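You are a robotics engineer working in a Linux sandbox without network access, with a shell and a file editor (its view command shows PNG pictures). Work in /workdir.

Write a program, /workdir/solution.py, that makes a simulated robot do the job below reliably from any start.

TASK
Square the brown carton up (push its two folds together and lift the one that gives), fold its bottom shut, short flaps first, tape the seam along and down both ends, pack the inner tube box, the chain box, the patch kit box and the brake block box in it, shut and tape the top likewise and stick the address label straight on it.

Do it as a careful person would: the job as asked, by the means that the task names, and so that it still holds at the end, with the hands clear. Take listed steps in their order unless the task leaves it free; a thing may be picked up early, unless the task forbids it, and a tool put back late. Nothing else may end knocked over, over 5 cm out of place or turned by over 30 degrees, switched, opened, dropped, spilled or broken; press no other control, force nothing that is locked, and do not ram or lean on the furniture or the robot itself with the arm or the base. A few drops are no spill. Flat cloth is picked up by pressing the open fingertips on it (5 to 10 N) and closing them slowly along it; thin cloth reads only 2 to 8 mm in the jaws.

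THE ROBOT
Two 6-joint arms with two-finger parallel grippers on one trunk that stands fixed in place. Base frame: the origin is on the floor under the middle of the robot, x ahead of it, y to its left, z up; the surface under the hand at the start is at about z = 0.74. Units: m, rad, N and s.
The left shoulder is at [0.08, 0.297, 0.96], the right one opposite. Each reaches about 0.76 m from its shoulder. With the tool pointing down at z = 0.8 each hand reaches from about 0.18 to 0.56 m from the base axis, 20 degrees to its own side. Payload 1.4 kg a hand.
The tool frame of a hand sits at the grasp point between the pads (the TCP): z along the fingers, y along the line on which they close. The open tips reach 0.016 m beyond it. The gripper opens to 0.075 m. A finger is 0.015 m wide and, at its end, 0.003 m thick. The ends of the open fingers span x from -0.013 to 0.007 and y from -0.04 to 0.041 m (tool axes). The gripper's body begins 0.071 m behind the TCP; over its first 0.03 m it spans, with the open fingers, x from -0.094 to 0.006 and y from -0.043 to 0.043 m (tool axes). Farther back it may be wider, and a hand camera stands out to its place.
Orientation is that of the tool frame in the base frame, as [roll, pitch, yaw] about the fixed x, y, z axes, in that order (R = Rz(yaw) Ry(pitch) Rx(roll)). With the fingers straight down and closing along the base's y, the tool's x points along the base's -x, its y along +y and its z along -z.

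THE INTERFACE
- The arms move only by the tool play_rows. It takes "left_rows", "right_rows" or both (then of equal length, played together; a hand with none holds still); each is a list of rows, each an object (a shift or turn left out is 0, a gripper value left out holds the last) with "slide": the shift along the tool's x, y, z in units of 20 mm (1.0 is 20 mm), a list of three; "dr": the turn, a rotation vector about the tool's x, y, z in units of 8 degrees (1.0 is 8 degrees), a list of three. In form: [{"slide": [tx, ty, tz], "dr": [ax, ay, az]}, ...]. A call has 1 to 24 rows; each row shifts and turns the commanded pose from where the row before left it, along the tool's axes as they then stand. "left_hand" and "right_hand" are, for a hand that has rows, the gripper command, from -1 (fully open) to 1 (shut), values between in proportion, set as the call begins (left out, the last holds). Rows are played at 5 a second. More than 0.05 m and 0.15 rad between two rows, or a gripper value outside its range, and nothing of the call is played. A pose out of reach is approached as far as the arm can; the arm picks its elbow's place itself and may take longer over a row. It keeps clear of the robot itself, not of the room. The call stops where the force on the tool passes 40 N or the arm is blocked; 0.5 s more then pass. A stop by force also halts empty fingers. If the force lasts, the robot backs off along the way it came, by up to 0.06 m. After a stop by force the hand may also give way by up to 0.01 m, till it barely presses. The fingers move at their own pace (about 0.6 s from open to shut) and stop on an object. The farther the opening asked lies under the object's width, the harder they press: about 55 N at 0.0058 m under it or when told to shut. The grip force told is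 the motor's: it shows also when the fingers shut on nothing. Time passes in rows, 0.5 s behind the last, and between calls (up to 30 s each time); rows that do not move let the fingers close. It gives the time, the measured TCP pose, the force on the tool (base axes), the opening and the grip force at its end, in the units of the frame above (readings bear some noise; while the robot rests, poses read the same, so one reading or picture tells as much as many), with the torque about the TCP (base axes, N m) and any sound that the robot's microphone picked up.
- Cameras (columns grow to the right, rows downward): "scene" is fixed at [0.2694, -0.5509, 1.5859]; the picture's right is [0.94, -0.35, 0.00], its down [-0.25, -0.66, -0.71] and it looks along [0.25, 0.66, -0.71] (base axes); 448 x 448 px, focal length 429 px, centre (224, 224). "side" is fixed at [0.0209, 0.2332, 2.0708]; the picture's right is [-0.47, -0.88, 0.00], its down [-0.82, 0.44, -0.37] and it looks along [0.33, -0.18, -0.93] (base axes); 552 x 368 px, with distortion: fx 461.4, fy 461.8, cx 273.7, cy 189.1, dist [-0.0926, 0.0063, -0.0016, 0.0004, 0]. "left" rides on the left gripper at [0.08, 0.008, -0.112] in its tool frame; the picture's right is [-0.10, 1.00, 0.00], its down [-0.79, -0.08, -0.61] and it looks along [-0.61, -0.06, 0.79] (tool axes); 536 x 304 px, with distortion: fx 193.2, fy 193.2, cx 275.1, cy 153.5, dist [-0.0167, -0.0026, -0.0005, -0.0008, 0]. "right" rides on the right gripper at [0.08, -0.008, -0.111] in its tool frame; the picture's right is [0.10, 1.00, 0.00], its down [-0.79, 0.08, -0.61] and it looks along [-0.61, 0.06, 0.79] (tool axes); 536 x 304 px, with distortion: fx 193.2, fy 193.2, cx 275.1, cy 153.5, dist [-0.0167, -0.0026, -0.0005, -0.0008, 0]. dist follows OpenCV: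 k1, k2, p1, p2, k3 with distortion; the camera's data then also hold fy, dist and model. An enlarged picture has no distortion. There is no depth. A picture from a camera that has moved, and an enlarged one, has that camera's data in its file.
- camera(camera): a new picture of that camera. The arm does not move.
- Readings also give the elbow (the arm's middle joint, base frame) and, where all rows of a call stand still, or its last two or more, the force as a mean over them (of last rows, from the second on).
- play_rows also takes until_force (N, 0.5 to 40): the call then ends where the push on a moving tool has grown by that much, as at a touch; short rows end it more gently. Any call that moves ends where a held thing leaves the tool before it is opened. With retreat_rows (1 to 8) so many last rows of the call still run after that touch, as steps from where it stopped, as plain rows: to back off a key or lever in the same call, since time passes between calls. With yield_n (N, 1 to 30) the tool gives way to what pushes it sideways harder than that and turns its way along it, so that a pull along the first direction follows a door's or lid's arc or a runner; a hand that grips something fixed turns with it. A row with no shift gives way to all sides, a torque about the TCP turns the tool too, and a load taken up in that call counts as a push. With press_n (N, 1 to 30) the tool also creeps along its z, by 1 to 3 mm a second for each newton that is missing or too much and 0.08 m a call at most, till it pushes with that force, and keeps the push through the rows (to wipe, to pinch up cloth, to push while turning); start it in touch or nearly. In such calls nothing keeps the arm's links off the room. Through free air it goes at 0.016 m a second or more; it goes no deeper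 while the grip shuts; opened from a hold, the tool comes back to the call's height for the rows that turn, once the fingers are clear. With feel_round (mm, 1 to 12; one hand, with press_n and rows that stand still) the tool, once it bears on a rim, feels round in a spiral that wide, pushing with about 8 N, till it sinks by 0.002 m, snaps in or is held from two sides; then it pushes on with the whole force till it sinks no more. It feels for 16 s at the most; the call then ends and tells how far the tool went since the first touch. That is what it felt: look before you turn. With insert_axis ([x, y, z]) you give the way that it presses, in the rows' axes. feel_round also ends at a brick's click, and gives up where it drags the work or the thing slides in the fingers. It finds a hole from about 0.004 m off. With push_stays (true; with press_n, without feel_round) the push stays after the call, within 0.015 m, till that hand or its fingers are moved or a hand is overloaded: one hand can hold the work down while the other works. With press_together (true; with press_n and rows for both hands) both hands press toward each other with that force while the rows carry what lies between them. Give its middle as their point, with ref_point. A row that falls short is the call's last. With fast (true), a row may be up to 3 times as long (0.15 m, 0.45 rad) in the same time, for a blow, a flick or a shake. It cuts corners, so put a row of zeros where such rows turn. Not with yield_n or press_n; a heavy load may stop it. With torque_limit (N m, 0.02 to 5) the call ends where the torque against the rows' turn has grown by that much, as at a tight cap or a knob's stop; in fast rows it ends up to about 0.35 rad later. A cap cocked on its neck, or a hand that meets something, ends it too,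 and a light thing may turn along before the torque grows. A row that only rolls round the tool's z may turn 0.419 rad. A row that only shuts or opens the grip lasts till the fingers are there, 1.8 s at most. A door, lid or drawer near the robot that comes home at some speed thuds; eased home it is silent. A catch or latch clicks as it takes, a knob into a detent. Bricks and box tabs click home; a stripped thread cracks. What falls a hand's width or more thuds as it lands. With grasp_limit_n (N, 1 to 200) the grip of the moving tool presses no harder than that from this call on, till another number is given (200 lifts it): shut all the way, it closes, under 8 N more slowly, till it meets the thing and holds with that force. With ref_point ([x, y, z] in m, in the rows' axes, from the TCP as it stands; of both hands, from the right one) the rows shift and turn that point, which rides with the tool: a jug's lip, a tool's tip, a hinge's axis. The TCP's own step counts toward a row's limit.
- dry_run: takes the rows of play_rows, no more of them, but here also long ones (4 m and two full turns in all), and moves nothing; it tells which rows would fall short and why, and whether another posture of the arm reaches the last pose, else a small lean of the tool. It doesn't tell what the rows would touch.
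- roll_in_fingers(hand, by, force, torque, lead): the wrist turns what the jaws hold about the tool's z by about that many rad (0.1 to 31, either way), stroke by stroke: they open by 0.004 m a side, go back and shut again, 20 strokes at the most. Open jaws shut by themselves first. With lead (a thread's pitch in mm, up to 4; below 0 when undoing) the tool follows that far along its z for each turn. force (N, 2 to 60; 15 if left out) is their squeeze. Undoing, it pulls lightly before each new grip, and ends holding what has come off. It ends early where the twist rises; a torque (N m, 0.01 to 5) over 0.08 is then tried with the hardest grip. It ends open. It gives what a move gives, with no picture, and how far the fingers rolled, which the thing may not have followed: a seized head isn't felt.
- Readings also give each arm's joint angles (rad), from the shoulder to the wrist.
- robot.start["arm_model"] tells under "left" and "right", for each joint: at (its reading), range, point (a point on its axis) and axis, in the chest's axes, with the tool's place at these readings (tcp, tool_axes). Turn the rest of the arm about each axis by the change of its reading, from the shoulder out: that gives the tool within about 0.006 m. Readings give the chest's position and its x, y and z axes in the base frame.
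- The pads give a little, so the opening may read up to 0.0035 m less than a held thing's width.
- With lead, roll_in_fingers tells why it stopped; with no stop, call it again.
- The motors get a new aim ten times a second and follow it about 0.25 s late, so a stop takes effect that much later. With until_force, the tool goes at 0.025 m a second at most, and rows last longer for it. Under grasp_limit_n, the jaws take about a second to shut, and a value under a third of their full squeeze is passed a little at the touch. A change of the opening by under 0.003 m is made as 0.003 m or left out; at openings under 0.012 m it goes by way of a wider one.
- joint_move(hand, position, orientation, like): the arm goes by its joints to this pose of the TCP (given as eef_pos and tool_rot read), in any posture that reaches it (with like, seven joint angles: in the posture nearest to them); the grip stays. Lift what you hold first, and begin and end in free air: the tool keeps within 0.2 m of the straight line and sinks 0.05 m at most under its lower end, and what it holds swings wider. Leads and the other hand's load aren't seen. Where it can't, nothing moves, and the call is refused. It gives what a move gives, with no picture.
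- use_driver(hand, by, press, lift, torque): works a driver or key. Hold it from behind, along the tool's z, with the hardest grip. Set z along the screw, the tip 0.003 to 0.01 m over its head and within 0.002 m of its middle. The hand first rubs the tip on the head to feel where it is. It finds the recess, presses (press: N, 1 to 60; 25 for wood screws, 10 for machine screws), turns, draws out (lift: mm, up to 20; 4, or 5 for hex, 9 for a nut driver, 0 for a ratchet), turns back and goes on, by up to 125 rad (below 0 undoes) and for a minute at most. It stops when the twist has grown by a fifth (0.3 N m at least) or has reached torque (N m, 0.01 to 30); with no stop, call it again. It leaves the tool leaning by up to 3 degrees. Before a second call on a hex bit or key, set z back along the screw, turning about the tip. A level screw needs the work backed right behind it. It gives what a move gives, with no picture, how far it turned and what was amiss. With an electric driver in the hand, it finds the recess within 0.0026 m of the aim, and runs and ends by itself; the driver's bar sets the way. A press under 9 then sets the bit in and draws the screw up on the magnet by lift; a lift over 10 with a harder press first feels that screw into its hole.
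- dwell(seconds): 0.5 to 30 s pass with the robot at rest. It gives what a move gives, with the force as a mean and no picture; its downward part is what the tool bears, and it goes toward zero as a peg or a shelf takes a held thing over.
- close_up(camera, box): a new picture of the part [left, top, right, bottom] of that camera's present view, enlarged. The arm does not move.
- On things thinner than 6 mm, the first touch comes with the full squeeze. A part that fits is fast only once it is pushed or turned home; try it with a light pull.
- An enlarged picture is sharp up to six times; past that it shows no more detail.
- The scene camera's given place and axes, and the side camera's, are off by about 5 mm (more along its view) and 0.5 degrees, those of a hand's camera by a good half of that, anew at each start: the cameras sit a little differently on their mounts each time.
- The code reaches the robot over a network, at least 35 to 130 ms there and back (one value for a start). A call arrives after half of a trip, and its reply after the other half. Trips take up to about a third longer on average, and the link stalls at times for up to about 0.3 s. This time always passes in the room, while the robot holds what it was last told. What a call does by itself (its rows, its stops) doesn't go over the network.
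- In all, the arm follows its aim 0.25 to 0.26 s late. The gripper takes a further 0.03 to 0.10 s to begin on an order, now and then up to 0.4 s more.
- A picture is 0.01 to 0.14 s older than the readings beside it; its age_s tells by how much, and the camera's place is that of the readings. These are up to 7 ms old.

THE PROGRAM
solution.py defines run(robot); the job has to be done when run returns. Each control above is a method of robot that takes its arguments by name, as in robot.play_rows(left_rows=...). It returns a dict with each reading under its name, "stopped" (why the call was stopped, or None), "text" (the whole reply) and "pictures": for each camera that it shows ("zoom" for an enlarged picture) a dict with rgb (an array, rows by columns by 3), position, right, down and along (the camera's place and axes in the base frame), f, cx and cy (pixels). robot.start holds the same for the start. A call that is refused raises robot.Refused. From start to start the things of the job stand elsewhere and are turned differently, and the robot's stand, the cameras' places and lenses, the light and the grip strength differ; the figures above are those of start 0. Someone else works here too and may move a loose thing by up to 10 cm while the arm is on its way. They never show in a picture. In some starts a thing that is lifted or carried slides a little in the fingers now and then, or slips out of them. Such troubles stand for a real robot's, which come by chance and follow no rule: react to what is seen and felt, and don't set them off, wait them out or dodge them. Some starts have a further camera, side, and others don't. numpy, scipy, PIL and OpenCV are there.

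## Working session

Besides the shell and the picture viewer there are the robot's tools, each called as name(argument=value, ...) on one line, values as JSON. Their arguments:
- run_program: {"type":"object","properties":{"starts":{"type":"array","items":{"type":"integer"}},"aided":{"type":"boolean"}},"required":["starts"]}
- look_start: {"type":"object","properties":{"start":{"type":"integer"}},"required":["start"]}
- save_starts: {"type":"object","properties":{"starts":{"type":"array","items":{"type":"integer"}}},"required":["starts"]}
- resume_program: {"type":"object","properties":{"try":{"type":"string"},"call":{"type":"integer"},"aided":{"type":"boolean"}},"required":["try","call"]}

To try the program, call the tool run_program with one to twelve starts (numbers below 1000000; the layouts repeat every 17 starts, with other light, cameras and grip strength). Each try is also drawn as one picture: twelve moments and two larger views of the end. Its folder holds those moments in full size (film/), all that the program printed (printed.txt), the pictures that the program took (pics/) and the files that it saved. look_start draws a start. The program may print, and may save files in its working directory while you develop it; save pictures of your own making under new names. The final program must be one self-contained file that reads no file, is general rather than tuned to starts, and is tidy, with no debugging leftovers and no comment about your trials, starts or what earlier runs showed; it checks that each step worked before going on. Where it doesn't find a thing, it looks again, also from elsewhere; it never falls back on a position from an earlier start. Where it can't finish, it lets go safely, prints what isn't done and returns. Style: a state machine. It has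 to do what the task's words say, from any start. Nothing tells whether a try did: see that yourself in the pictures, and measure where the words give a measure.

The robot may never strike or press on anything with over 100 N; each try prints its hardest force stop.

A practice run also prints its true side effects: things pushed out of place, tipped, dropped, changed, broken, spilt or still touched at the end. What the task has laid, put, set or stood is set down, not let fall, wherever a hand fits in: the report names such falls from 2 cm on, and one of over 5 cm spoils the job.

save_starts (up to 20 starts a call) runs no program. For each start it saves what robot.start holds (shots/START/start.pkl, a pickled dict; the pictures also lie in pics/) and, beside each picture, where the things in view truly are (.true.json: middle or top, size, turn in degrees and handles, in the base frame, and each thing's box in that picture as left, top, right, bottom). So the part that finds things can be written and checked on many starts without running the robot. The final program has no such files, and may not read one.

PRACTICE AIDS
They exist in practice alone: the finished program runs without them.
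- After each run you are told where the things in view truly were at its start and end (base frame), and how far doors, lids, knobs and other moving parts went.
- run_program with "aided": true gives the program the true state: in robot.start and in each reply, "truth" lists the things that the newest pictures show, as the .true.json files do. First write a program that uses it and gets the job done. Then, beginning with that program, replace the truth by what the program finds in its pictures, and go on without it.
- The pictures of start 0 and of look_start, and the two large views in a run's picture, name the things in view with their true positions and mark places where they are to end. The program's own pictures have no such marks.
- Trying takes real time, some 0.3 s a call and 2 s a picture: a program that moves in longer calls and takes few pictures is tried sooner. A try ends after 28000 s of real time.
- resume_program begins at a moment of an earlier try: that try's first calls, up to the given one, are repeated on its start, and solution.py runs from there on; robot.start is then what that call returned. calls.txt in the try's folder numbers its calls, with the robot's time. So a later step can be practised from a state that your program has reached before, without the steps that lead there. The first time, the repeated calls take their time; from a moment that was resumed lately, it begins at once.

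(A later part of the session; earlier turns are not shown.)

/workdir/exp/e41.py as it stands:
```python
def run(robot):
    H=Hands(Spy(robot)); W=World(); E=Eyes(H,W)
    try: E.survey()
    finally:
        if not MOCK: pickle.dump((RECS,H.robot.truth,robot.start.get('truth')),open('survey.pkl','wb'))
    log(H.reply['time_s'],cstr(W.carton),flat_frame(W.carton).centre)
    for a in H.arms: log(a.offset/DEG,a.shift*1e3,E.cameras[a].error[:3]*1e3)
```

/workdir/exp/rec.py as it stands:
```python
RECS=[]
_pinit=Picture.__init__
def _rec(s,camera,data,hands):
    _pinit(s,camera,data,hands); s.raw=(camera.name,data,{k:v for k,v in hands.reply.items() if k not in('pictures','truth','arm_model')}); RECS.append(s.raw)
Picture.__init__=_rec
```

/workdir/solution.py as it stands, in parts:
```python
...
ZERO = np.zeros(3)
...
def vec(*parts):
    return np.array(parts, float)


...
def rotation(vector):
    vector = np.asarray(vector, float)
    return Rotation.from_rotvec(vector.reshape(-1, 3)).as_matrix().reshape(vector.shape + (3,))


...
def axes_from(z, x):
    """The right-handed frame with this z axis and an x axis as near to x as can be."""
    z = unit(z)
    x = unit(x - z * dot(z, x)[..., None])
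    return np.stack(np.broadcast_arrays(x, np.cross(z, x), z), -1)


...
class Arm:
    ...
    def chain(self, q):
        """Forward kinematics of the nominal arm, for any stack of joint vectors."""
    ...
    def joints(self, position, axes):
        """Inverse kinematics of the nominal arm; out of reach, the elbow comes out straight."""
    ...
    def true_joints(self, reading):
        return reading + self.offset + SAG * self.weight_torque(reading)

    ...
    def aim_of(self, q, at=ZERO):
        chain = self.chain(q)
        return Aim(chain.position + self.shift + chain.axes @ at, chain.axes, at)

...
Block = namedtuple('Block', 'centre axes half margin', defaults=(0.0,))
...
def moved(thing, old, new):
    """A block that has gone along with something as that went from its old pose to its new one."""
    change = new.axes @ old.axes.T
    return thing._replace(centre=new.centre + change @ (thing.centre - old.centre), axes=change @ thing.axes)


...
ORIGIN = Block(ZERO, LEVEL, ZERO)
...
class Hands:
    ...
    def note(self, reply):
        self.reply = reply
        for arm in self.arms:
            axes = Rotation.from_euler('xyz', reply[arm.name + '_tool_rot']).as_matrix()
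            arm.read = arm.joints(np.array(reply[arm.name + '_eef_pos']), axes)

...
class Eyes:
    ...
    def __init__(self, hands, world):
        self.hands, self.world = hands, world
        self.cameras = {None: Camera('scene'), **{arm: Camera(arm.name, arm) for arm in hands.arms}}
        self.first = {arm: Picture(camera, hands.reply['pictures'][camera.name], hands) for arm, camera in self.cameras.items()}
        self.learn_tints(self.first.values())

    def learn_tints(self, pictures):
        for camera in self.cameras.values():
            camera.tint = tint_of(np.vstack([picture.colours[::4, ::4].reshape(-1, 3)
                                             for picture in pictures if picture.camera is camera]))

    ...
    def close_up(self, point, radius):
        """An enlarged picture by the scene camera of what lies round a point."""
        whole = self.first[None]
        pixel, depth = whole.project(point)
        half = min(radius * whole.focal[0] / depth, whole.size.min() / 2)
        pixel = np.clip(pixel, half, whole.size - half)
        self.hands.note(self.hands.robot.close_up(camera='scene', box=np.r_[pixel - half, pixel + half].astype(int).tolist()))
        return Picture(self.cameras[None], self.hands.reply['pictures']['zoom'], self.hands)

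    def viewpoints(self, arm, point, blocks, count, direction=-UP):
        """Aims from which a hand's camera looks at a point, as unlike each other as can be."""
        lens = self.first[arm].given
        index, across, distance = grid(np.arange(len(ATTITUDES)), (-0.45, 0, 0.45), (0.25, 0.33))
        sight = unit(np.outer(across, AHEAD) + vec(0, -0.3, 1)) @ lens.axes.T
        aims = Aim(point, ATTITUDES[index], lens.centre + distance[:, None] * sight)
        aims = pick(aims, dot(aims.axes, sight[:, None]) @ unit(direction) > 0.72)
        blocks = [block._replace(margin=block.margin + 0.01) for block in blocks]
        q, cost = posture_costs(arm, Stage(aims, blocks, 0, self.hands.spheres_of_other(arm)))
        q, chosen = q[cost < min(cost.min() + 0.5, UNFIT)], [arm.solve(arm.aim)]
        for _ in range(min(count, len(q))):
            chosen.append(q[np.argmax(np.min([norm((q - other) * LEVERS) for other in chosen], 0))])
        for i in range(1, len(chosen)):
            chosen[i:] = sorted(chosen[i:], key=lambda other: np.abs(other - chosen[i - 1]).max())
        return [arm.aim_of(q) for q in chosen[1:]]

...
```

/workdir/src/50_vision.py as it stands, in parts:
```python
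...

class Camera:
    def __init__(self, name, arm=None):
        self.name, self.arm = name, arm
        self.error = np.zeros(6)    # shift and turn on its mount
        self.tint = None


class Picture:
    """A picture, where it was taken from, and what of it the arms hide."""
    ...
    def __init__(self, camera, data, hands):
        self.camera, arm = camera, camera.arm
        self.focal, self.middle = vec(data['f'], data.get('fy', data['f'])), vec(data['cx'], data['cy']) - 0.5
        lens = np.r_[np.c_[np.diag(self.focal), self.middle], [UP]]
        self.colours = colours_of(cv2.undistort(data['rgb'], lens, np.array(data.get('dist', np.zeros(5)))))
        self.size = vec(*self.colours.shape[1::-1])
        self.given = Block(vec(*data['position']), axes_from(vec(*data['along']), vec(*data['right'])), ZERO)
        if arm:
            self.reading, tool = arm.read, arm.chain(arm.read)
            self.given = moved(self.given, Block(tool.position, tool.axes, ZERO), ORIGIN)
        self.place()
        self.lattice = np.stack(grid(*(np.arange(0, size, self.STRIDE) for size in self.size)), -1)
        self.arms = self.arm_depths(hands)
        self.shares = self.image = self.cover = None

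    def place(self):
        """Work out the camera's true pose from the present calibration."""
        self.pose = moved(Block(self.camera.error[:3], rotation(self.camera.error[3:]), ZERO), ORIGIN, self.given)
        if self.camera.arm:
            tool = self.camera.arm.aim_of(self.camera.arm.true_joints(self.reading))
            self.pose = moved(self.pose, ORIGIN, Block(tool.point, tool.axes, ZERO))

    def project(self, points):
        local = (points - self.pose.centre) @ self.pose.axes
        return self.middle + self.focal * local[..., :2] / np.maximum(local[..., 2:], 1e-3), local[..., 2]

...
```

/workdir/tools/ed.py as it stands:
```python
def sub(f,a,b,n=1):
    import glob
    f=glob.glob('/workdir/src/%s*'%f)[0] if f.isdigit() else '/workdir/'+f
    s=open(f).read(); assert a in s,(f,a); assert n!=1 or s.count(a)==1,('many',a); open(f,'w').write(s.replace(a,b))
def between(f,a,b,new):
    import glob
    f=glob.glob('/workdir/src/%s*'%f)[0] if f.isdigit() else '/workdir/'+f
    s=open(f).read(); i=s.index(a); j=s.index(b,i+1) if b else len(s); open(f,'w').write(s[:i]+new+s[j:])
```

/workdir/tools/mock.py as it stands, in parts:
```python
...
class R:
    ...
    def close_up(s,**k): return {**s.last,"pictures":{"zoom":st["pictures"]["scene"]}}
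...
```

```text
truly, at the end (base frame, m): inner tube box middle [0.252, 0.461, 0.761], turned 144.0 degrees; brown carton inside top [0.287, 0.061, 0.823], turned -80.0 degrees; chain box middle [0.337, 0.337, 0.755], turned 15.0 degrees; patch kit box middle [0.362, 0.244, 0.752], turned -83.0 degrees; brake block box middle [0.231, 0.276, 0.755], turned -29.0 degrees; address label middle [0.513, 0.328, 0.815], turned -89.0 degrees; brown carton left wall middle [0.325, 0.098, 0.748], turned to 2.0 degrees (shut 90.0, open 0.0); brown carton back wall middle [0.359, -0.089, 0.751], turned to 178.0 degrees (shut 90.0, open 0.0); brown carton front top flap middle [0.42, 0.085, 0.742], turned to 0.0 degrees (shut 90.0, open 0.0); brown carton left top flap middle [0.411, 0.114, 0.748], turned to 0.0 degrees (shut 90.0, open 0.0); brown carton back top flap middle [0.449, -0.072, 0.751], turned to 0.0 degrees (shut 90.0, open 0.0); brown carton front bottom flap middle [0.241, 0.052, 0.742], turned to 0.0 degrees (shut 90.0, open 0.0); brown carton right wall middle [0.365, -0.119, 0.745], turned to 2.0 degrees (shut 90.0, open 0.0); brown carton left bottom flap middle [0.239, 0.082, 0.748], turned to 0.0 degrees (shut 90.0, open 0.0); brown carton back bottom flap middle [0.269, -0.105, 0.751], turned to 0.0 degrees (shut 90.0, open 0.0); brown carton right top flap middle [0.451, -0.103, 0.745], turned to -0.0 degrees (shut 90.0, open 0.0)
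truly, parts that move: brown carton left bottom flap turns from 90 (shut) to 0 (open) degrees: 0 at the start, 0 to 0 on the way, 0 at the end; brown carton front bottom flap turns from 90 (shut) to 0 (open) degrees: 0 at the start, 0 to 0 on the way, 0 at the end; brown carton left wall turns from 90 (shut) to 0 (open) degrees: 2 at the start, 2 to 2 on the way, 2 at the end; brown carton back bottom flap turns from 90 (shut) to 0 (open) degrees: 0 at the start, 0 to 0 on the way, 0 at the end; brown carton back wall turns from 90 (shut) to 0 (open) degrees: 178 at the start, 178 to 178 on the way, 178 at the end; brown carton left top flap turns from 90 (shut) to 0 (open) degrees: 0 at the start, 0 to 0 on the way, 0 at the end; brown carton front top flap turns from 90 (shut) to 0 (open) degrees: 0 at the start, 0 to 0 on the way, 0 at the end; brown carton right bottom flap turns from 90 (shut) to 0 (open) degrees: -0 at the start, -0 to -0 on the way, -0 at the end
Traceback (most recent call last):
  File "solution.py", line 1537, in run
    try: E.survey()
         ~~~~~~~~^^
  File "solution.py", line 1401, in survey
    pictures.append(self.look_from(arm, aim, UNSEEN))
                    ~~~~~~~~~~~~~~^^^^^^^^^^^^^^^^^^
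  File "solution.py", line 1370, in look_from
    return self.shoot(arm)
           ~~~~~~~~~~^^^^^
  File "solution.py", line 1340, in shoot
    self.hands.note(self.hands.robot.camera(camera=camera.name))
    ~~~~~~~~~~~~~~~^^^^^^^^^^^^^^^^^^^^^^^^^^^^^^^^^^^^^^^^^^^^^
  File "solution.py", line 935, in note
    axes = Rotation.from_euler('xyz', reply[arm.name + '_tool_rot']).as_matrix()
                                      ~~~~~^^^^^^^^^^^^^^^^^^^^^^^^
KeyError: 'left_tool_rot'

start 3: the program crashed; ended at 9 s after 3 calls; force stops 0; side effects: none; picture: runs/087_start3/film.png
truly, at the start (base frame, m): brown carton middle [0.45, -0.09, 0.742], turned -90.0 degrees; inner tube box middle [0.461, 0.283, 0.761], turned -176.0 degrees; brown carton inside top [0.405, -0.09, 0.823], turned -90.0 degrees; chain box middle [0.363, 0.169, 0.755], turned -29.0 degrees; patch kit box middle [0.5, 0.062, 0.752], turned 15.0 degrees; brake block box middle [0.51, 0.15, 0.755], turned -72.0 degrees; address label middle [0.625, 0.14, 0.815], turned -90.0 degrees; brown carton left bottom flap middle [0.363, -0.06, 0.748], turned to 0.0 degrees (shut 90.0, open 0.0); brown carton front bottom flap middle [0.359, -0.09, 0.742], turned to 0.0 degrees (shut 90.0, open 0.0); brown carton left wall middle [0.45, -0.06, 0.748], turned to 2.0 degrees (shut 90.0, open 0.0); brown carton back bottom flap middle [0.359, -0.25, 0.751], turned to 0.0 degrees (shut 90.0, open 0.0); brown carton right bottom flap middle [0.363, -0.28, 0.745], turned to -0.0 degrees (shut 90.0, open 0.0); brown carton back wall middle [0.45, -0.25, 0.751], turned to 178.0 degrees (shut 90.0, open 0.0); brown carton right wall middle [0.45, -0.28, 0.745], turned to 2.0 degrees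 (shut 90.0, open 0.0); brown carton left top flap middle [0.537, -0.06, 0.748], turned to 0.0 degrees (shut 90.0, open 0.0); brown carton front top flap middle [0.541, -0.09, 0.742], turned to 0.0 degrees (shut 90.0, open 0.0)
truly, at the end (base frame, m): brown carton middle [0.45, -0.09, 0.742], turned -90.0 degrees; inner tube box middle [0.461, 0.283, 0.761], turned -176.0 degrees; brown carton inside top [0.405, -0.09, 0.823], turned -90.0 degrees; chain box middle [0.363, 0.169, 0.755], turned -29.0 degrees; patch kit box middle [0.5, 0.062, 0.752], turned 15.0 degrees; brake block box middle [0.51, 0.15, 0.755], turned -72.0 degrees; address label middle [0.625, 0.14, 0.815], turned -90.0 degrees; brown carton left wall middle [0.45, -0.06, 0.748], turned to 2.0 degrees (shut 90.0, open 0.0); brown carton left top flap middle [0.537, -0.06, 0.748], turned to 0.0 degrees (shut 90.0, open 0.0); brown carton front top flap middle [0.541, -0.09, 0.742], turned to 0.0 degrees (shut 90.0, open 0.0); brown carton left bottom flap middle [0.363, -0.06, 0.748], turned to 0.0 degrees (shut 90.0, open 0.0); brown carton front bottom flap middle [0.359, -0.09, 0.742], turned to 0.0 degrees (shut 90.0, open 0.0); brown carton back wall middle [0.45, -0.25, 0.751], turned to 178.0 degrees (shut 90.0, open 0.0); brown carton back top flap middle [0.541, -0.25, 0.751], turned to 0.0 degrees (shut 90.0, open 0.0); brown carton back bottom flap middle [0.359, -0.25, 0.751], turned to 0.0 degrees (shut 90.0, open 0.0); brown carton right wall middle [0.45, -0.28, 0.745], turned to 2.0 degrees (shut 90.0, open 0.0)
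truly, parts that move: brown carton left bottom flap turns from 90 (shut) to 0 (open) degrees: 0 at the start, 0 to 0 on the way, 0 at the end; brown carton front bottom flap turns from 90 (shut) to 0 (open) degrees: 0 at the start, 0 to 0 on the way, 0 at the end; brown carton left wall turns from 90 (shut) to 0 (open) degrees: 2 at the start, 2 to 2 on the way, 2 at the end; brown carton back bottom flap turns from 90 (shut) to 0 (open) degrees: 0 at the start, 0 to 0 on the way, 0 at the end; brown carton right bottom flap turns from 90 (shut) to 0 (open) degrees: -0 at the start, -0 to -0 on the way, -0 at the end; brown carton back wall turns from 90 (shut) to 0 (open) degrees: 178 at the start, 178 to 178 on the way, 178 at the end; brown carton right wall turns from 90 (shut) to 0 (open) degrees: 2 at the start, 2 to 2 on the way, 2 at the end; brown carton left top flap turns from 90 (shut) to 0 (open) degrees: 0 at the start, 0 to 0 on the way, 0 at the end
Traceback (most recent call last):
  File "solution.py", line 1537, in run
    try: E.survey()
         ~~~~~~~~^^
  File "solution.py", line 1401, in survey
    pictures.append(self.look_from(arm, aim, UNSEEN))
                    ~~~~~~~~~~~~~~^^^^^^^^^^^^^^^^^^
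  File "solution.py", line 1370, in look_from
    return self.shoot(arm)
           ~~~~~~~~~~^^^^^
  File "solution.py", line 1340, in shoot
    self.hands.note(self.hands.robot.camera(camera=camera.name))
    ~~~~~~~~~~~~~~~^^^^^^^^^^^^^^^^^^^^^^^^^^^^^^^^^^^^^^^^^^^^^
  File "solution.py", line 935, in note
    axes = Rotation.from_euler('xyz', reply[arm.name + '_tool_rot']).as_matrix()
                                      ~~~~~^^^^^^^^^^^^^^^^^^^^^^^^
KeyError: 'left_tool_rot'

start 5: the program crashed; ended at 9 s after 3 calls; force stops 0; side effects: none; picture: runs/087_start5/film.png
truly, at the start (base frame, m): brown carton middle [0.415, -0.051, 0.742], turned -88.0 degrees; inner tube box middle [0.331, 0.156, 0.761], turned -46.0 degrees; brown carton inside top [0.371, -0.052, 0.823], turned -88.0 degrees; chain box middle [0.324, 0.282, 0.755], turned 25.0 degrees; patch kit box middle [0.446, 0.122, 0.752], turned -42.0 degrees; brake block box middle [0.469, 0.213, 0.755], turned -114.0 degrees; address label middle [0.585, 0.239, 0.815], turned -120.0 degrees; brown carton left bottom flap middle [0.327, -0.024, 0.748], turned to 0.0 degrees (shut 90.0, open 0.0); brown carton front bottom flap middle [0.324, -0.054, 0.742], turned to 0.0 degrees (shut 90.0, open 0.0); brown carton left wall middle [0.414, -0.021, 0.748], turned to 2.0 degrees (shut 90.0, open 0.0); brown carton back bottom flap middle [0.33, -0.214, 0.751], turned to 0.0 degrees (shut 90.0, open 0.0); brown carton right bottom flap middle [0.335, -0.244, 0.745], turned to -0.0 degrees (shut 90.0, open 0.0); brown carton left top flap middle [0.501, -0.017, 0.748], turned to 0.0 degrees (shut 90.0, open 0.0); brown carton back wall middle [0.422, -0.21, 0.751], turned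 to 178.0 degrees (shut 90.0, open 0.0); brown carton front top flap middle [0.507, -0.047, 0.742], turned to 0.0 degrees (shut 90.0, open 0.0); brown carton right wall middle [0.423, -0.241, 0.745], turned to 2.0 degrees (shut 90.0, open 0.0)
truly, at the end (base frame, m): inner tube box middle [0.331, 0.156, 0.761], turned -46.0 degrees; brown carton inside top [0.371, -0.052, 0.823], turned -88.0 degrees; chain box middle [0.324, 0.282, 0.755], turned 25.0 degrees; patch kit box middle [0.446, 0.122, 0.752], turned -42.0 degrees; brake block box middle [0.469, 0.213, 0.755], turned -114.0 degrees; address label middle [0.585, 0.239, 0.815], turned -120.0 degrees; brown carton left bottom flap middle [0.327, -0.024, 0.748], turned to 0.0 degrees (shut 90.0, open 0.0); brown carton front bottom flap middle [0.324, -0.054, 0.742], turned to 0.0 degrees (shut 90.0, open 0.0); brown carton left wall middle [0.414, -0.021, 0.748], turned to 2.0 degrees (shut 90.0, open 0.0); brown carton left top flap middle [0.501, -0.017, 0.748], turned to 0.0 degrees (shut 90.0, open 0.0); brown carton back bottom flap middle [0.33, -0.214, 0.751], turned to 0.0 degrees (shut 90.0, open 0.0); brown carton front top flap middle [0.507, -0.047, 0.742], turned to 0.0 degrees (shut 90.0, open 0.0); brown carton back wall middle [0.422, -0.21, 0.751], turned to 178.0 degrees (shut 90.0, open 0.0); brown carton right bottom flap middle [0.335, -0.244, 0.745], turned to -0.0 degrees (shut 90.0, open 0.0); brown carton right wall middle [0.423, -0.241, 0.745], turned to 2.0 degrees (shut 90.0, open 0.0); brown carton back top flap middle [0.513, -0.207, 0.751], turned to 0.0 degrees (shut 90.0, open 0.0)
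truly, parts that move: brown carton left bottom flap turns from 90 (shut) to 0 (open) degrees: 0 at the start, 0 to 0 on the way, 0 at the end; brown carton front bottom flap turns from 90 (shut) to 0 (open) degrees: 0 at the start, 0 to 0 on the way, 0 at the end; brown carton left wall turns from 90 (shut) to 0 (open) degrees: 2 at the start, 2 to 2 on the way, 2 at the end; brown carton back bottom flap turns from 90 (shut) to 0 (open) degrees: 0 at the start, 0 to 0 on the way, 0 at the end; brown carton right bottom flap turns from 90 (shut) to 0 (open) degrees: -0 at the start, -0 to -0 on the way, -0 at the end; brown carton left top flap turns from 90 (shut) to 0 (open) degrees: 0 at the start, 0 to 0 on the way, 0 at the end; brown carton back wall turns from 90 (shut) to 0 (open) degrees: 178 at the start, 178 to 178 on the way, 178 at the end; brown carton front top flap turns from 90 (shut) to 0 (open) degrees: 0 at the start, 0 to 0 on the way, 0 at the end
Traceback (most recent call last):
  File "solution.py", line 1537, in run
    try: E.survey()
         ~~~~~~~~^^
  File "solution.py", line 1401, in survey
    pictures.append(self.look_from(arm, aim, UNSEEN))
                    ~~~~~~~~~~~~~~^^^^^^^^^^^^^^^^^^
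  File "solution.py", line 1370, in look_from
    return self.shoot(arm)
           ~~~~~~~~~~^^^^^
  File "solution.py", line 1340, in shoot
    self.hands.note(self.hands.robot.camera(camera=camera.name))
    ~~~~~~~~~~~~~~~^^^^^^^^^^^^^^^^^^^^^^^^^^^^^^^^^^^^^^^^^^^^^
  File "solution.py", line 935, in note
    axes = Rotation.from_euler('xyz', reply[arm.name + '_tool_rot']).as_matrix()
                                      ~~~~~^^^^^^^^^^^^^^^^^^^^^^^^
KeyError: 'left_tool_rot'

start 7: the program crashed; ended at 8 s after 3 calls; force stops 0; side effects: none; picture: runs/087_start7/film.png
truly, at the start (base frame, m): inner tube box middle [0.381, 0.166, 0.761], turned -51.0 degrees; brown carton inside top [0.45, -0.086, 0.823], turned -73.0 degrees; chain box middle [0.415, 0.295, 0.755], turned 63.0 degrees; patch kit box middle [0.601, 0.179, 0.752], turned 151.0 degrees; brake block box middle [0.617, 0.287, 0.755], turned 61.0 degrees; address label middle [0.704, 0.212, 0.815], turned -88.0 degrees; brown carton left bottom flap middle [0.4, -0.069, 0.748], turned to 0.0 degrees (shut 90.0, open 0.0); brown carton front bottom flap middle [0.405, -0.099, 0.742], turned to 0.0 degrees (shut 90.0, open 0.0); brown carton left wall middle [0.484, -0.044, 0.748], turned to 2.0 degrees (shut 90.0, open 0.0); brown carton back bottom flap middle [0.451, -0.252, 0.751], turned to 0.0 degrees (shut 90.0, open 0.0); brown carton left top flap middle [0.568, -0.019, 0.748], turned to 0.0 degrees (shut 90.0, open 0.0); brown carton front top flap middle [0.58, -0.047, 0.742], turned to 0.0 degrees (shut 90.0, open 0.0); brown carton back wall middle [0.538, -0.226, 0.751], turned to 178.0 degrees (shut 90.0, open 0.0)
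truly, at the end (base frame, m): inner tube box middle [0.381, 0.166, 0.761], turned -51.0 degrees; brown carton inside top [0.45, -0.086, 0.823], turned -73.0 degrees; chain box middle [0.415, 0.295, 0.755], turned 63.0 degrees; patch kit box middle [0.601, 0.179, 0.752], turned 151.0 degrees; brake block box middle [0.617, 0.287, 0.755], turned 61.0 degrees; address label middle [0.704, 0.212, 0.815], turned -88.0 degrees; brown carton left wall middle [0.484, -0.044, 0.748], turned to 2.0 degrees (shut 90.0, open 0.0); brown carton left bottom flap middle [0.4, -0.069, 0.748], turned to 0.0 degrees (shut 90.0, open 0.0); brown carton front bottom flap middle [0.405, -0.099, 0.742], turned to 0.0 degrees (shut 90.0, open 0.0); brown carton left top flap middle [0.568, -0.019, 0.748], turned to 0.0 degrees (shut 90.0, open 0.0); brown carton front top flap middle [0.58, -0.047, 0.742], turned to 0.0 degrees (shut 90.0, open 0.0); brown carton back wall middle [0.538, -0.226, 0.751], turned to 178.0 degrees (shut 90.0, open 0.0); brown carton back bottom flap middle [0.451, -0.252, 0.751], turned to 0.0 degrees (shut 90.0, open 0.0); brown carton back top flap middle [0.626, -0.2, 0.751], turned to 0.0 degrees (shut 90.0, open 0.0); carton leaflet middle [0.817, -0.123, 0.873], turned -79.0 degrees; label feeder middle [0.73, 0.213, 0.777], turned -88.0 degrees
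truly, parts that move: brown carton left bottom flap turns from 90 (shut) to 0 (open) degrees: 0 at the start, 0 to 0 on the way, 0 at the end; brown carton front bottom flap turns from 90 (shut) to 0 (open) degrees: 0 at the start, 0 to 0 on the way, 0 at the end; brown carton left wall turns from 90 (shut) to 0 (open) degrees: 2 at the start, 2 to 2 on the way, 2 at the end; brown carton back bottom flap turns from 90 (shut) to 0 (open) degrees: 0 at the start, 0 to 0 on the way, 0 at the end; brown carton left top flap turns from 90 (shut) to 0 (open) degrees: 0 at the start, 0 to 0 on the way, 0 at the end; brown carton front top flap turns from 90 (shut) to 0 (open) degrees: 0 at the start, 0 to 0 on the way, 0 at the end; brown carton back wall turns from 90 (shut) to 0 (open) degrees: 178 at the start, 178 to 178 on the way, 178 at the end; brown carton back top flap turns from 90 (shut) to 0 (open) degrees: 0 at the start, 0 to 0 on the way, 0 at the end
Traceback (most recent call last):
  File "solution.py", line 1537, in run
    try: E.survey()
         ~~~~~~~~^^
  File "solution.py", line 1401, in survey
    pictures.append(self.look_from(arm, aim, UNSEEN))
                    ~~~~~~~~~~~~~~^^^^^^^^^^^^^^^^^^
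  File "solution.py", line 1370, in look_from
    return self.shoot(arm)
           ~~~~~~~~~~^^^^^
  File "solution.py", line 1340, in shoot
    self.hands.note(self.hands.robot.camera(camera=camera.name))
    ~~~~~~~~~~~~~~~^^^^^^^^^^^^^^^^^^^^^^^^^^^^^^^^^^^^^^^^^^^^^
  File "solution.py", line 935, in note
    axes = Rotation.from_euler('xyz', reply[arm.name + '_tool_rot']).as_matrix()
                                      ~~~~~^^^^^^^^^^^^^^^^^^^^^^^^
KeyError: 'left_tool_rot'

start 9: the program crashed; ended at 8 s after 3 calls; force stops 0; side effects: none; picture: runs/087_start9/film.png
truly, at the start (base frame, m): brown carton middle [0.471, -0.118, 0.742], turned -71.0 degrees; inner tube box middle [0.377, 0.124, 0.761], turned 0.0 degrees; brown carton inside top [0.429, -0.133, 0.823], turned -71.0 degrees; chain box middle [0.375, 0.279, 0.755], turned 84.0 degrees; patch kit box middle [0.514, 0.211, 0.752], turned -20.0 degrees; brake block box middle [0.479, 0.097, 0.755], turned -176.0 degrees; address label middle [0.632, 0.19, 0.815], turned -67.0 degrees; brown carton left bottom flap middle [0.379, -0.118, 0.748], turned to 0.0 degrees (shut 90.0, open 0.0); brown carton front bottom flap middle [0.385, -0.148, 0.742], turned to 0.0 degrees (shut 90.0, open 0.0); brown carton left wall middle [0.461, -0.09, 0.748], turned to 2.0 degrees (shut 90.0, open 0.0); brown carton back bottom flap middle [0.437, -0.299, 0.751], turned to 0.0 degrees (shut 90.0, open 0.0); brown carton left top flap middle [0.544, -0.061, 0.748], turned to 0.0 degrees (shut 90.0, open 0.0); brown carton front top flap middle [0.557, -0.089, 0.742], turned to 0.0 degrees (shut 90.0, open 0.0); brown carton back wall middle [0.523, -0.269, 0.751], turned to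 178.0 degrees (shut 90.0, open 0.0); brown carton back top flap middle [0.609, -0.24, 0.751], turned to 0.0 degrees (shut 90.0, open 0.0); label feeder middle [0.656, 0.2, 0.777], turned -67.0 degrees
truly, at the end (base frame, m): inner tube box middle [0.377, 0.124, 0.761], turned 0.0 degrees; brown carton inside top [0.429, -0.133, 0.823], turned -71.0 degrees; chain box middle [0.375, 0.279, 0.755], turned 84.0 degrees; patch kit box middle [0.514, 0.211, 0.752], turned -20.0 degrees; brake block box middle [0.479, 0.097, 0.755], turned -176.0 degrees; address label middle [0.632, 0.19, 0.815], turned -67.0 degrees; brown carton left bottom flap middle [0.379, -0.118, 0.748], turned to 0.0 degrees (shut 90.0, open 0.0); brown carton left wall middle [0.461, -0.09, 0.748], turned to 2.0 degrees (shut 90.0, open 0.0); brown carton front bottom flap middle [0.385, -0.148, 0.742], turned to 0.0 degrees (shut 90.0, open 0.0); brown carton back wall middle [0.523, -0.269, 0.751], turned to 178.0 degrees (shut 90.0, open 0.0); brown carton back bottom flap middle [0.437, -0.299, 0.751], turned to 0.0 degrees (shut 90.0, open 0.0); brown carton left top flap middle [0.544, -0.061, 0.748], turned to 0.0 degrees (shut 90.0, open 0.0); brown carton front top flap middle [0.557, -0.089, 0.742], turned to 0.0 degrees (shut 90.0, open 0.0); brown carton back top flap middle [0.609, -0.24, 0.751], turned to 0.0 degrees (shut 90.0, open 0.0); carton leaflet middle [0.784, -0.113, 0.873], turned -87.0 degrees; red tape gun middle [0.525, -0.516, 0.769], turned 6.0 degrees
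truly, parts that move: brown carton left bottom flap turns from 90 (shut) to 0 (open) degrees: 0 at the start, 0 to 0 on the way, 0 at the end; brown carton front bottom flap turns from 90 (shut) to 0 (open) degrees: 0 at the start, 0 to 0 on the way, 0 at the end; brown carton left wall turns from 90 (shut) to 0 (open) degrees: 2 at the start, 2 to 2 on the way, 2 at the end; brown carton back bottom flap turns from 90 (shut) to 0 (open) degrees: 0 at the start, 0 to 0 on the way, 0 at the end; brown carton left top flap turns from 90 (shut) to 0 (open) degrees: 0 at the start, 0 to 0 on the way, 0 at the end; brown carton front top flap turns from 90 (shut) to 0 (open) degrees: 0 at the start, 0 to 0 on the way, 0 at the end; brown carton back wall turns from 90 (shut) to 0 (open) degrees: 178 at the start, 178 to 178 on the way, 178 at the end; brown carton back top flap turns from 90 (shut) to 0 (open) degrees: 0 at the start, 0 to 0 on the way, 0 at the end
Traceback (most recent call last):
  File "solution.py", line 1537, in run
    try: E.survey()
         ~~~~~~~~^^
  File "solution.py", line 1401, in survey
    pictures.append(self.look_from(arm, aim, UNSEEN))
                    ~~~~~~~~~~~~~~^^^^^^^^^^^^^^^^^^
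  File "solution.py", line 1370, in look_from
    return self.shoot(arm)
           ~~~~~~~~~~^^^^^
  File "solution.py", line 1340, in shoot
    self.hands.note(self.hands.robot.camera(camera=camera.name))
    ~~~~~~~~~~~~~~~^^^^^^^^^^^^^^^^^^^^^^^^^^^^^^^^^^^^^^^^^^^^^
  File "solution.py", line 935, in note
    axes = Rotation.from_euler('xyz', reply[arm.name + '_tool_rot']).as_matrix()
                                      ~~~~~^^^^^^^^^^^^^^^^^^^^^^^^
KeyError: 'left_tool_rot'

start 10: the program crashed; ended at 8 s after 3 calls; force stops 0; side effects: none; picture: runs/087_start10/film.png
truly, at the start (base frame, m): brown carton middle [0.288, -0.08, 0.742], turned -76.0 degrees; inner tube box middle [0.262, 0.168, 0.761], turned -89.0 degrees; brown carton inside top [0.245, -0.091, 0.823], turned -76.0 degrees; chain box middle [0.236, 0.305, 0.755], turned -55.0 degrees; patch kit box middle [0.407, 0.226, 0.752], turned 143.0 degrees; brake block box middle [0.432, 0.349, 0.755], turned 50.0 degrees; address label middle [0.521, 0.244, 0.815], turned -90.0 degrees; brown carton left wall middle [0.281, -0.05, 0.748], turned to 2.0 degrees (shut 90.0, open 0.0); brown carton left bottom flap middle [0.196, -0.072, 0.748], turned to 0.0 degrees (shut 90.0, open 0.0); brown carton front bottom flap middle [0.2, -0.102, 0.742], turned to 0.0 degrees (shut 90.0, open 0.0); brown carton left top flap middle [0.366, -0.029, 0.748], turned to 0.0 degrees (shut 90.0, open 0.0); brown carton front top flap middle [0.377, -0.057, 0.742], turned to 0.0 degrees (shut 90.0, open 0.0); brown carton back wall middle [0.328, -0.234, 0.751], turned to 178.0 degrees (shut 90.0, open 0.0); brown carton back bottom flap middle [0.24, -0.257, 0.751], turned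 to 0.0 degrees (shut 90.0, open 0.0); brown carton back top flap middle [0.417, -0.212, 0.751], turned to 0.0 degrees (shut 90.0, open 0.0); brown carton right wall middle [0.336, -0.264, 0.745], turned to 2.0 degrees (shut 90.0, open 0.0)
truly, at the end (base frame, m): brown carton middle [0.288, -0.08, 0.742], turned -76.0 degrees; inner tube box middle [0.262, 0.168, 0.761], turned -89.0 degrees; brown carton inside top [0.245, -0.091, 0.823], turned -76.0 degrees; chain box middle [0.236, 0.305, 0.755], turned -55.0 degrees; patch kit box middle [0.407, 0.226, 0.752], turned 143.0 degrees; brake block box middle [0.432, 0.349, 0.755], turned 50.0 degrees; address label middle [0.521, 0.244, 0.815], turned -90.0 degrees; brown carton left top flap middle [0.366, -0.029, 0.748], turned to 0.0 degrees (shut 90.0, open 0.0); brown carton front top flap middle [0.377, -0.057, 0.742], turned to 0.0 degrees (shut 90.0, open 0.0); brown carton left wall middle [0.281, -0.05, 0.748], turned to 2.0 degrees (shut 90.0, open 0.0); brown carton back top flap middle [0.417, -0.212, 0.751], turned to 0.0 degrees (shut 90.0, open 0.0); brown carton left bottom flap middle [0.196, -0.072, 0.748], turned to 0.0 degrees (shut 90.0, open 0.0); brown carton back wall middle [0.328, -0.234, 0.751], turned to 178.0 degrees (shut 90.0, open 0.0); brown carton front bottom flap middle [0.2, -0.102, 0.742], turned to 0.0 degrees (shut 90.0, open 0.0); brown carton right top flap middle [0.42, -0.242, 0.745], turned to -0.0 degrees (shut 90.0, open 0.0); brown carton right wall middle [0.336, -0.264, 0.745], turned to 2.0 degrees (shut 90.0, open 0.0)
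truly, parts that move: brown carton left wall turns from 90 (shut) to 0 (open) degrees: 2 at the start, 2 to 2 on the way, 2 at the end; brown carton left bottom flap turns from 90 (shut) to 0 (open) degrees: 0 at the start, 0 to 0 on the way, 0 at the end; brown carton front bottom flap turns from 90 (shut) to 0 (open) degrees: 0 at the start, 0 to 0 on the way, 0 at the end; brown carton left top flap turns from 90 (shut) to 0 (open) degrees: 0 at the start, 0 to 0 on the way, 0 at the end; brown carton front top flap turns from 90 (shut) to 0 (open) degrees: 0 at the start, 0 to 0 on the way, 0 at the end; brown carton back wall turns from 90 (shut) to 0 (open) degrees: 178 at the start, 178 to 178 on the way, 178 at the end; brown carton back bottom flap turns from 90 (shut) to 0 (open) degrees: 0 at the start, 0 to 0 on the way, 0 at the end; brown carton back top flap turns from 90 (shut) to 0 (open) degrees: 0 at the start, 0 to 0 on the way, 0 at the end
Traceback (most recent call last):
  File "solution.py", line 1537, in run
    try: E.survey()
         ~~~~~~~~^^
  File "solution.py", line 1401, in survey
    pictures.append(self.look_from(arm, aim, UNSEEN))
                    ~~~~~~~~~~~~~~^^^^^^^^^^^^^^^^^^
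  File "solution.py", line 1370, in look_from
    return self.shoot(arm)
           ~~~~~~~~~~^^^^^
  File "solution.py", line 1340, in shoot
    self.hands.note(self.hands.robot.camera(camera=camera.name))
    ~~~~~~~~~~~~~~~^^^^^^^^^^^^^^^^^^^^^^^^^^^^^^^^^^^^^^^^^^^^^
  File "solution.py", line 935, in note
    axes = Rotation.from_euler('xyz', reply[arm.name + '_tool_rot']).as_matrix()
                                      ~~~~~^^^^^^^^^^^^^^^^^^^^^^^^
KeyError: 'left_tool_rot'

start 13: the program crashed; ended at 12 s after 4 calls; force stops 0; side effects: none; picture: runs/087_start13/film.png
truly, at the start (base frame, m): brown carton middle [0.251, -0.009, 0.742], turned -85.0 degrees; inner tube box middle [0.255, 0.173, 0.761], turned 6.0 degrees; brown carton inside top [0.206, -0.013, 0.823], turned -85.0 degrees; chain box middle [0.253, 0.266, 0.755], turned 4.0 degrees; patch kit box middle [0.441, 0.356, 0.752], turned 10.0 degrees; brake block box middle [0.352, 0.261, 0.755], turned 90.0 degrees; address label middle [0.489, 0.179, 0.815], turned -77.0 degrees; brown carton left wall middle [0.248, 0.021, 0.748], turned to 2.0 degrees (shut 90.0, open 0.0); brown carton left top flap middle [0.335, 0.03, 0.748], turned to 0.0 degrees (shut 90.0, open 0.0); brown carton front top flap middle [0.342, 0.0, 0.742], turned to 0.0 degrees (shut 90.0, open 0.0); brown carton left bottom flap middle [0.161, 0.013, 0.748], turned to 0.0 degrees (shut 90.0, open 0.0); brown carton front bottom flap middle [0.16, -0.017, 0.742], turned to 0.0 degrees (shut 90.0, open 0.0); brown carton back wall middle [0.266, -0.168, 0.751], turned to 178.0 degrees (shut 90.0, open 0.0); brown carton back top flap middle [0.357, -0.159, 0.751], turned to 0.0 degrees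 (shut 90.0, open 0.0); label feeder middle [0.514, 0.185, 0.777], turned -77.0 degrees; brown carton back bottom flap middle [0.175, -0.176, 0.751], turned to 0.0 degrees (shut 90.0, open 0.0)
truly, at the end (base frame, m): brown carton middle [0.251, -0.009, 0.742], turned -85.0 degrees; inner tube box middle [0.255, 0.173, 0.761], turned 6.0 degrees; brown carton inside top [0.206, -0.013, 0.823], turned -85.0 degrees; chain box middle [0.253, 0.266, 0.755], turned 4.0 degrees; patch kit box middle [0.441, 0.356, 0.752], turned 10.0 degrees; brake block box middle [0.352, 0.261, 0.755], turned 90.0 degrees; address label middle [0.489, 0.179, 0.815], turned -77.0 degrees; brown carton left bottom flap middle [0.161, 0.013, 0.748], turned to 0.0 degrees (shut 90.0, open 0.0); brown carton left wall middle [0.248, 0.021, 0.748], turned to 2.0 degrees (shut 90.0, open 0.0); brown carton front bottom flap middle [0.16, -0.017, 0.742], turned to 0.0 degrees (shut 90.0, open 0.0); brown carton left top flap middle [0.335, 0.03, 0.748], turned to 0.0 degrees (shut 90.0, open 0.0); brown carton front top flap middle [0.342, 0.0, 0.742], turned to 0.0 degrees (shut 90.0, open 0.0); brown carton back bottom flap middle [0.175, -0.176, 0.751], turned to 0.0 degrees (shut 90.0, open 0.0); brown carton back wall middle [0.266, -0.168, 0.751], turned to 178.0 degrees (shut 90.0, open 0.0); brown carton right wall middle [0.269, -0.198, 0.745], turned to 2.0 degrees (shut 90.0, open 0.0); brown carton back top flap middle [0.357, -0.159, 0.751], turned to 0.0 degrees (shut 90.0, open 0.0)
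truly, parts that move: brown carton left wall turns from 90 (shut) to 0 (open) degrees: 2 at the start, 2 to 2 on the way, 2 at the end; brown carton left top flap turns from 90 (shut) to 0 (open) degrees: 0 at the start, 0 to 0 on the way, 0 at the end; brown carton front top flap turns from 90 (shut) to 0 (open) degrees: 0 at the start, 0 to 0 on the way, 0 at the end; brown carton left bottom flap turns from 90 (shut) to 0 (open) degrees: 0 at the start, 0 to 0 on the way, 0 at the end; brown carton front bottom flap turns from 90 (shut) to 0 (open) degrees: 0 at the start, 0 to 0 on the way, 0 at the end; brown carton back wall turns from 90 (shut) to 0 (open) degrees: 178 at the start, 178 to 178 on the way, 178 at the end; brown carton back top flap turns from 90 (shut) to 0 (open) degrees: 0 at the start, 0 to 0 on the way, 0 at the end; brown carton back bottom flap turns from 90 (shut) to 0 (open) degrees: 0 at the start, 0 to 0 on the way, 0 at the end
Traceback (most recent call last):
  File "solution.py", line 1537, in run
    try: E.survey()
         ~~~~~~~~^^
  File "solution.py", line 1401, in survey
    pictures.append(self.look_from(arm, aim, UNSEEN))
                    ~~~~~~~~~~~~~~^^^^^^^^^^^^^^^^^^
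  File "solution.py", line 1370, in look_from
    return self.shoot(arm)
           ~~~~~~~~~~^^^^^
  File "solution.py", line 1340, in shoot
    self.hands.note(self.hands.robot.camera(camera=camera.name))
    ~~~~~~~~~~~~~~~^^^^^^^^^^^^^^^^^^^^^^^^^^^^^^^^^^^^^^^^^^^^^
  File "solution.py", line 935, in note
    axes = Rotation.from_euler('xyz', reply[arm.name + '_tool_rot']).as_matrix()
                                      ~~~~~^^^^^^^^^^^^^^^^^^^^^^^^
KeyError: 'left_tool_rot'

start 16: the program crashed; ended at 10 s after 3 calls; force stops 0; side effects: none; picture: runs/087_start16/film.png
truly, at the start (base frame, m): brown carton middle [0.449, -0.021, 0.742], turned -65.0 degrees; inner tube box middle [0.378, 0.254, 0.761], turned 150.0 degrees; brown carton inside top [0.409, -0.04, 0.823], turned -65.0 degrees; chain box middle [0.381, 0.375, 0.755], turned 108.0 degrees; patch kit box middle [0.529, 0.236, 0.752], turned -152.0 degrees; brake block box middle [0.656, 0.364, 0.755], turned 73.0 degrees; address label middle [0.687, 0.215, 0.815], turned -97.0 degrees; brown carton left bottom flap middle [0.357, -0.031, 0.748], turned to 0.0 degrees (shut 90.0, open 0.0); brown carton front bottom flap middle [0.367, -0.06, 0.742], turned to 0.0 degrees (shut 90.0, open 0.0); brown carton left wall middle [0.436, 0.007, 0.748], turned to 2.0 degrees (shut 90.0, open 0.0); brown carton back bottom flap middle [0.435, -0.204, 0.751], turned to 0.0 degrees (shut 90.0, open 0.0); brown carton left top flap middle [0.515, 0.044, 0.748], turned to 0.0 degrees (shut 90.0, open 0.0); brown carton right bottom flap middle [0.451, -0.23, 0.745], turned to -0.0 degrees (shut 90.0, open 0.0); brown carton front top flap middle [0.532, 0.018, 0.742],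 turned to 0.0 degrees (shut 90.0, open 0.0); brown carton back wall middle [0.517, -0.165, 0.751], turned to 178.0 degrees (shut 90.0, open 0.0); brown carton back top flap middle [0.6, -0.126, 0.751], turned to 0.0 degrees (shut 90.0, open 0.0)
truly, at the end (base frame, m): inner tube box middle [0.378, 0.254, 0.761], turned 150.0 degrees; brown carton inside top [0.409, -0.04, 0.823], turned -65.0 degrees; chain box middle [0.381, 0.375, 0.755], turned 108.0 degrees; patch kit box middle [0.529, 0.236, 0.752], turned -152.0 degrees; brake block box middle [0.656, 0.364, 0.755], turned 73.0 degrees; address label middle [0.687, 0.215, 0.815], turned -97.0 degrees; brown carton left bottom flap middle [0.357, -0.031, 0.748], turned to 0.0 degrees (shut 90.0, open 0.0); brown carton front bottom flap middle [0.367, -0.06, 0.742], turned to 0.0 degrees (shut 90.0, open 0.0); brown carton left wall middle [0.436, 0.007, 0.748], turned to 2.0 degrees (shut 90.0, open 0.0); brown carton back bottom flap middle [0.435, -0.204, 0.751], turned to 0.0 degrees (shut 90.0, open 0.0); brown carton left top flap middle [0.515, 0.044, 0.748], turned to 0.0 degrees (shut 90.0, open 0.0); brown carton front top flap middle [0.532, 0.018, 0.742], turned to 0.0 degrees (shut 90.0, open 0.0); brown carton back wall middle [0.517, -0.165, 0.751], turned to 178.0 degrees (shut 90.0, open 0.0); brown carton right bottom flap middle [0.451, -0.23, 0.745], turned to -0.0 degrees (shut 90.0, open 0.0); brown carton back top flap middle [0.6, -0.126, 0.751], turned to 0.0 degrees (shut 90.0, open 0.0); red tape gun middle [0.514, -0.373, 0.769], turned 16.0 degrees
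truly, parts that move: brown carton left bottom flap turns from 90 (shut) to 0 (open) degrees: 0 at the start, 0 to 0 on the way, 0 at the end; brown carton front bottom flap turns from 90 (shut) to 0 (open) degrees: 0 at the start, 0 to 0 on the way, 0 at the end; brown carton left wall turns from 90 (shut) to 0 (open) degrees: 2 at the start, 2 to 2 on the way, 2 at the end; brown carton back bottom flap turns from 90 (shut) to 0 (open) degrees: 0 at the start, 0 to 0 on the way, 0 at the end; brown carton left top flap turns from 90 (shut) to 0 (open) degrees: 0 at the start, 0 to 0 on the way, 0 at the end; brown carton right bottom flap turns from 90 (shut) to 0 (open) degrees: -0 at the start, -0 to -0 on the way, -0 at the end; brown carton front top flap turns from 90 (shut) to 0 (open) degrees: 0 at the start, 0 to 0 on the way, 0 at the end; brown carton back wall turns from 90 (shut) to 0 (open) degrees: 178 at the start, 178 to 178 on the way, 178 at the end
Traceback (most recent call last):
  File "solution.py", line 1537, in run
    try: E.survey()
         ~~~~~~~~^^
  File "solution.py", line 1401, in survey
    pictures.append(self.look_from(arm, aim, UNSEEN))
                    ~~~~~~~~~~~~~~^^^^^^^^^^^^^^^^^^
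  File "solution.py", line 1370, in look_from
    return self.shoot(arm)
           ~~~~~~~~~~^^^^^
  File "solution.py", line 1340, in shoot
    self.hands.note(self.hands.robot.camera(camera=camera.name))
    ~~~~~~~~~~~~~~~^^^^^^^^^^^^^^^^^^^^^^^^^^^^^^^^^^^^^^^^^^^^^
  File "solution.py", line 935, in note
    axes = Rotation.from_euler('xyz', reply[arm.name + '_tool_rot']).as_matrix()
                                      ~~~~~^^^^^^^^^^^^^^^^^^^^^^^^
KeyError: 'left_tool_rot'
```

```bash
cd /workdir; for d in runs/087*; do echo $d; cat $d/log.txt; done
```

```text
runs/087_start0
runs/087_start1
runs/087_start10
runs/087_start13
runs/087_start16
runs/087_start2
runs/087_start3
runs/087_start5
runs/087_start7
runs/087_start9cat: runs/087_start0/log.txt: No such file or directory
cat: runs/087_start1/log.txt: No such file or directory
cat: runs/087_start10/log.txt: No such file or directory
cat: runs/087_start13/log.txt: No such file or directory
cat: runs/087_start16/log.txt: No such file or directory
cat: runs/087_start2/log.txt: No such file or directory
cat: runs/087_start3/log.txt: No such file or directory
cat: runs/087_start5/log.txt: No such file or directory
cat: runs/087_start7/log.txt: No such file or directory
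cat: runs/087_start9/log.txt: No such file or directory
```

```bash
cd /workdir; cd tools; python3 - <<'EOF'
from ed import *
sub('50','''    def __init__(self, name, arm=None):
        self.name, self.arm = name, arm
        self.error = np.zeros(6)    # shift and turn on its mount
        self.tint = None
''','''    """The scene camera, or the one on an arm's hand."""

    def __init__(self, name, data, arm=None):
        self.name, self.arm = name, arm
        self.mount = arm and moved(pose_in(data), Block(*arm.chain(arm.read)[:2], ZERO), ORIGIN)
        self.error = np.zeros(6)    # shift and turn on its mount
        self.tint = None
''')
sub('50','''class Camera:''','''def pose_in(data):
    return Block(vec(*data['position']), axes_from(vec(*data['along']), vec(*data['right'])), ZERO)


class Camera:''')
between('50',"        self.given = Block(vec(*data","        self.place()","""        self.given = pose_in(data)
        self.reading = arm and arm.joints(*moved(ORIGIN, camera.mount, self.given)[:2])
""")
between('50',"        self.pose = moved(Block(self.camera.error","    def project(","""        camera, pose = self.camera, self.given
        if camera.arm:
            pose = moved(camera.mount, ORIGIN, Block(*camera.arm.aim_of(camera.arm.true_joints(self.reading))[:3]))
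        self.pose = moved(Block(camera.error[:3], rotation(camera.error[3:]), ZERO), ORIGIN, pose)

""")
between('55',"        self.cameras = {None","        self.learn_tints(self.first","""        data = hands.robot.start['pictures']
        self.cameras = {None: Camera('scene', data['scene']), **{arm: Camera(arm.name, data[arm.name], arm) for arm in hands.arms}}
        self.first = {arm: Picture(camera, data[camera.name], hands) for arm, camera in self.cameras.items()}
""")
sub('55',"""        self.hands.note(self.hands.robot.camera(camera=camera.name))
        return Picture(camera, self.hands.reply['pictures']""","""        return Picture(camera, self.hands.robot.camera(camera=camera.name)['pictures']""")
sub('55',"""        self.hands.note(self.hands.robot.close_up(camera='scene', box=np.r_[pixel - half, pixel + half].astype(int).tolist()))
        return Picture(self.cameras[None], self.hands.reply['pictures']""","""        reply = self.hands.robot.close_up(camera='scene', box=np.r_[pixel - half, pixel + half].astype(int).tolist())
        return Picture(self.cameras[None], reply['pictures']""")
sub('55',"lens = self.first[arm].given","lens = self.cameras[arm].mount")
EOF
cd ..; sed -n '/^class Picture/,/def project/p' src/50_vision.py; cat src/[0-5]*.py exp/dev.py exp/rec.py exp/e41.py > solution.py; python3 tools/mock.py 3 | tail -1
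```

```text
class Picture:
    """A picture, where it was taken from, and what of it the arms hide."""

    STRIDE = 4

    def __init__(self, camera, data, hands):
        self.camera, arm = camera, camera.arm
        self.focal, self.middle = vec(data['f'], data.get('fy', data['f'])), vec(data['cx'], data['cy']) - 0.5
        lens = np.r_[np.c_[np.diag(self.focal), self.middle], [UP]]
        self.colours = colours_of(cv2.undistort(data['rgb'], lens, np.array(data.get('dist', np.zeros(5)))))
        self.size = vec(*self.colours.shape[1::-1])
        self.given = pose_in(data)
        self.reading = arm and arm.joints(*moved(ORIGIN, camera.mount, self.given)[:2])
        self.place()
        self.lattice = np.stack(grid(*(np.arange(0, size, self.STRIDE) for size in self.size)), -1)
        self.arms = self.arm_depths(hands)
        self.shares = self.image = self.cover = None

    def place(self):
        """Work out the camera's true pose from the present calibration."""
        camera, pose = self.camera, self.given
        if camera.arm:
            pose = moved(camera.mount, ORIGIN, Block(*camera.arm.aim_of(camera.arm.true_joints(self.reading))[:3]))
        self.pose = moved(Block(camera.error[:3], rotation(camera.error[3:]), ZERO), ORIGIN, pose)

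    def project(self, points):
mock ok: 27 calls 402 rows ~99 s, cpu 19.3
```

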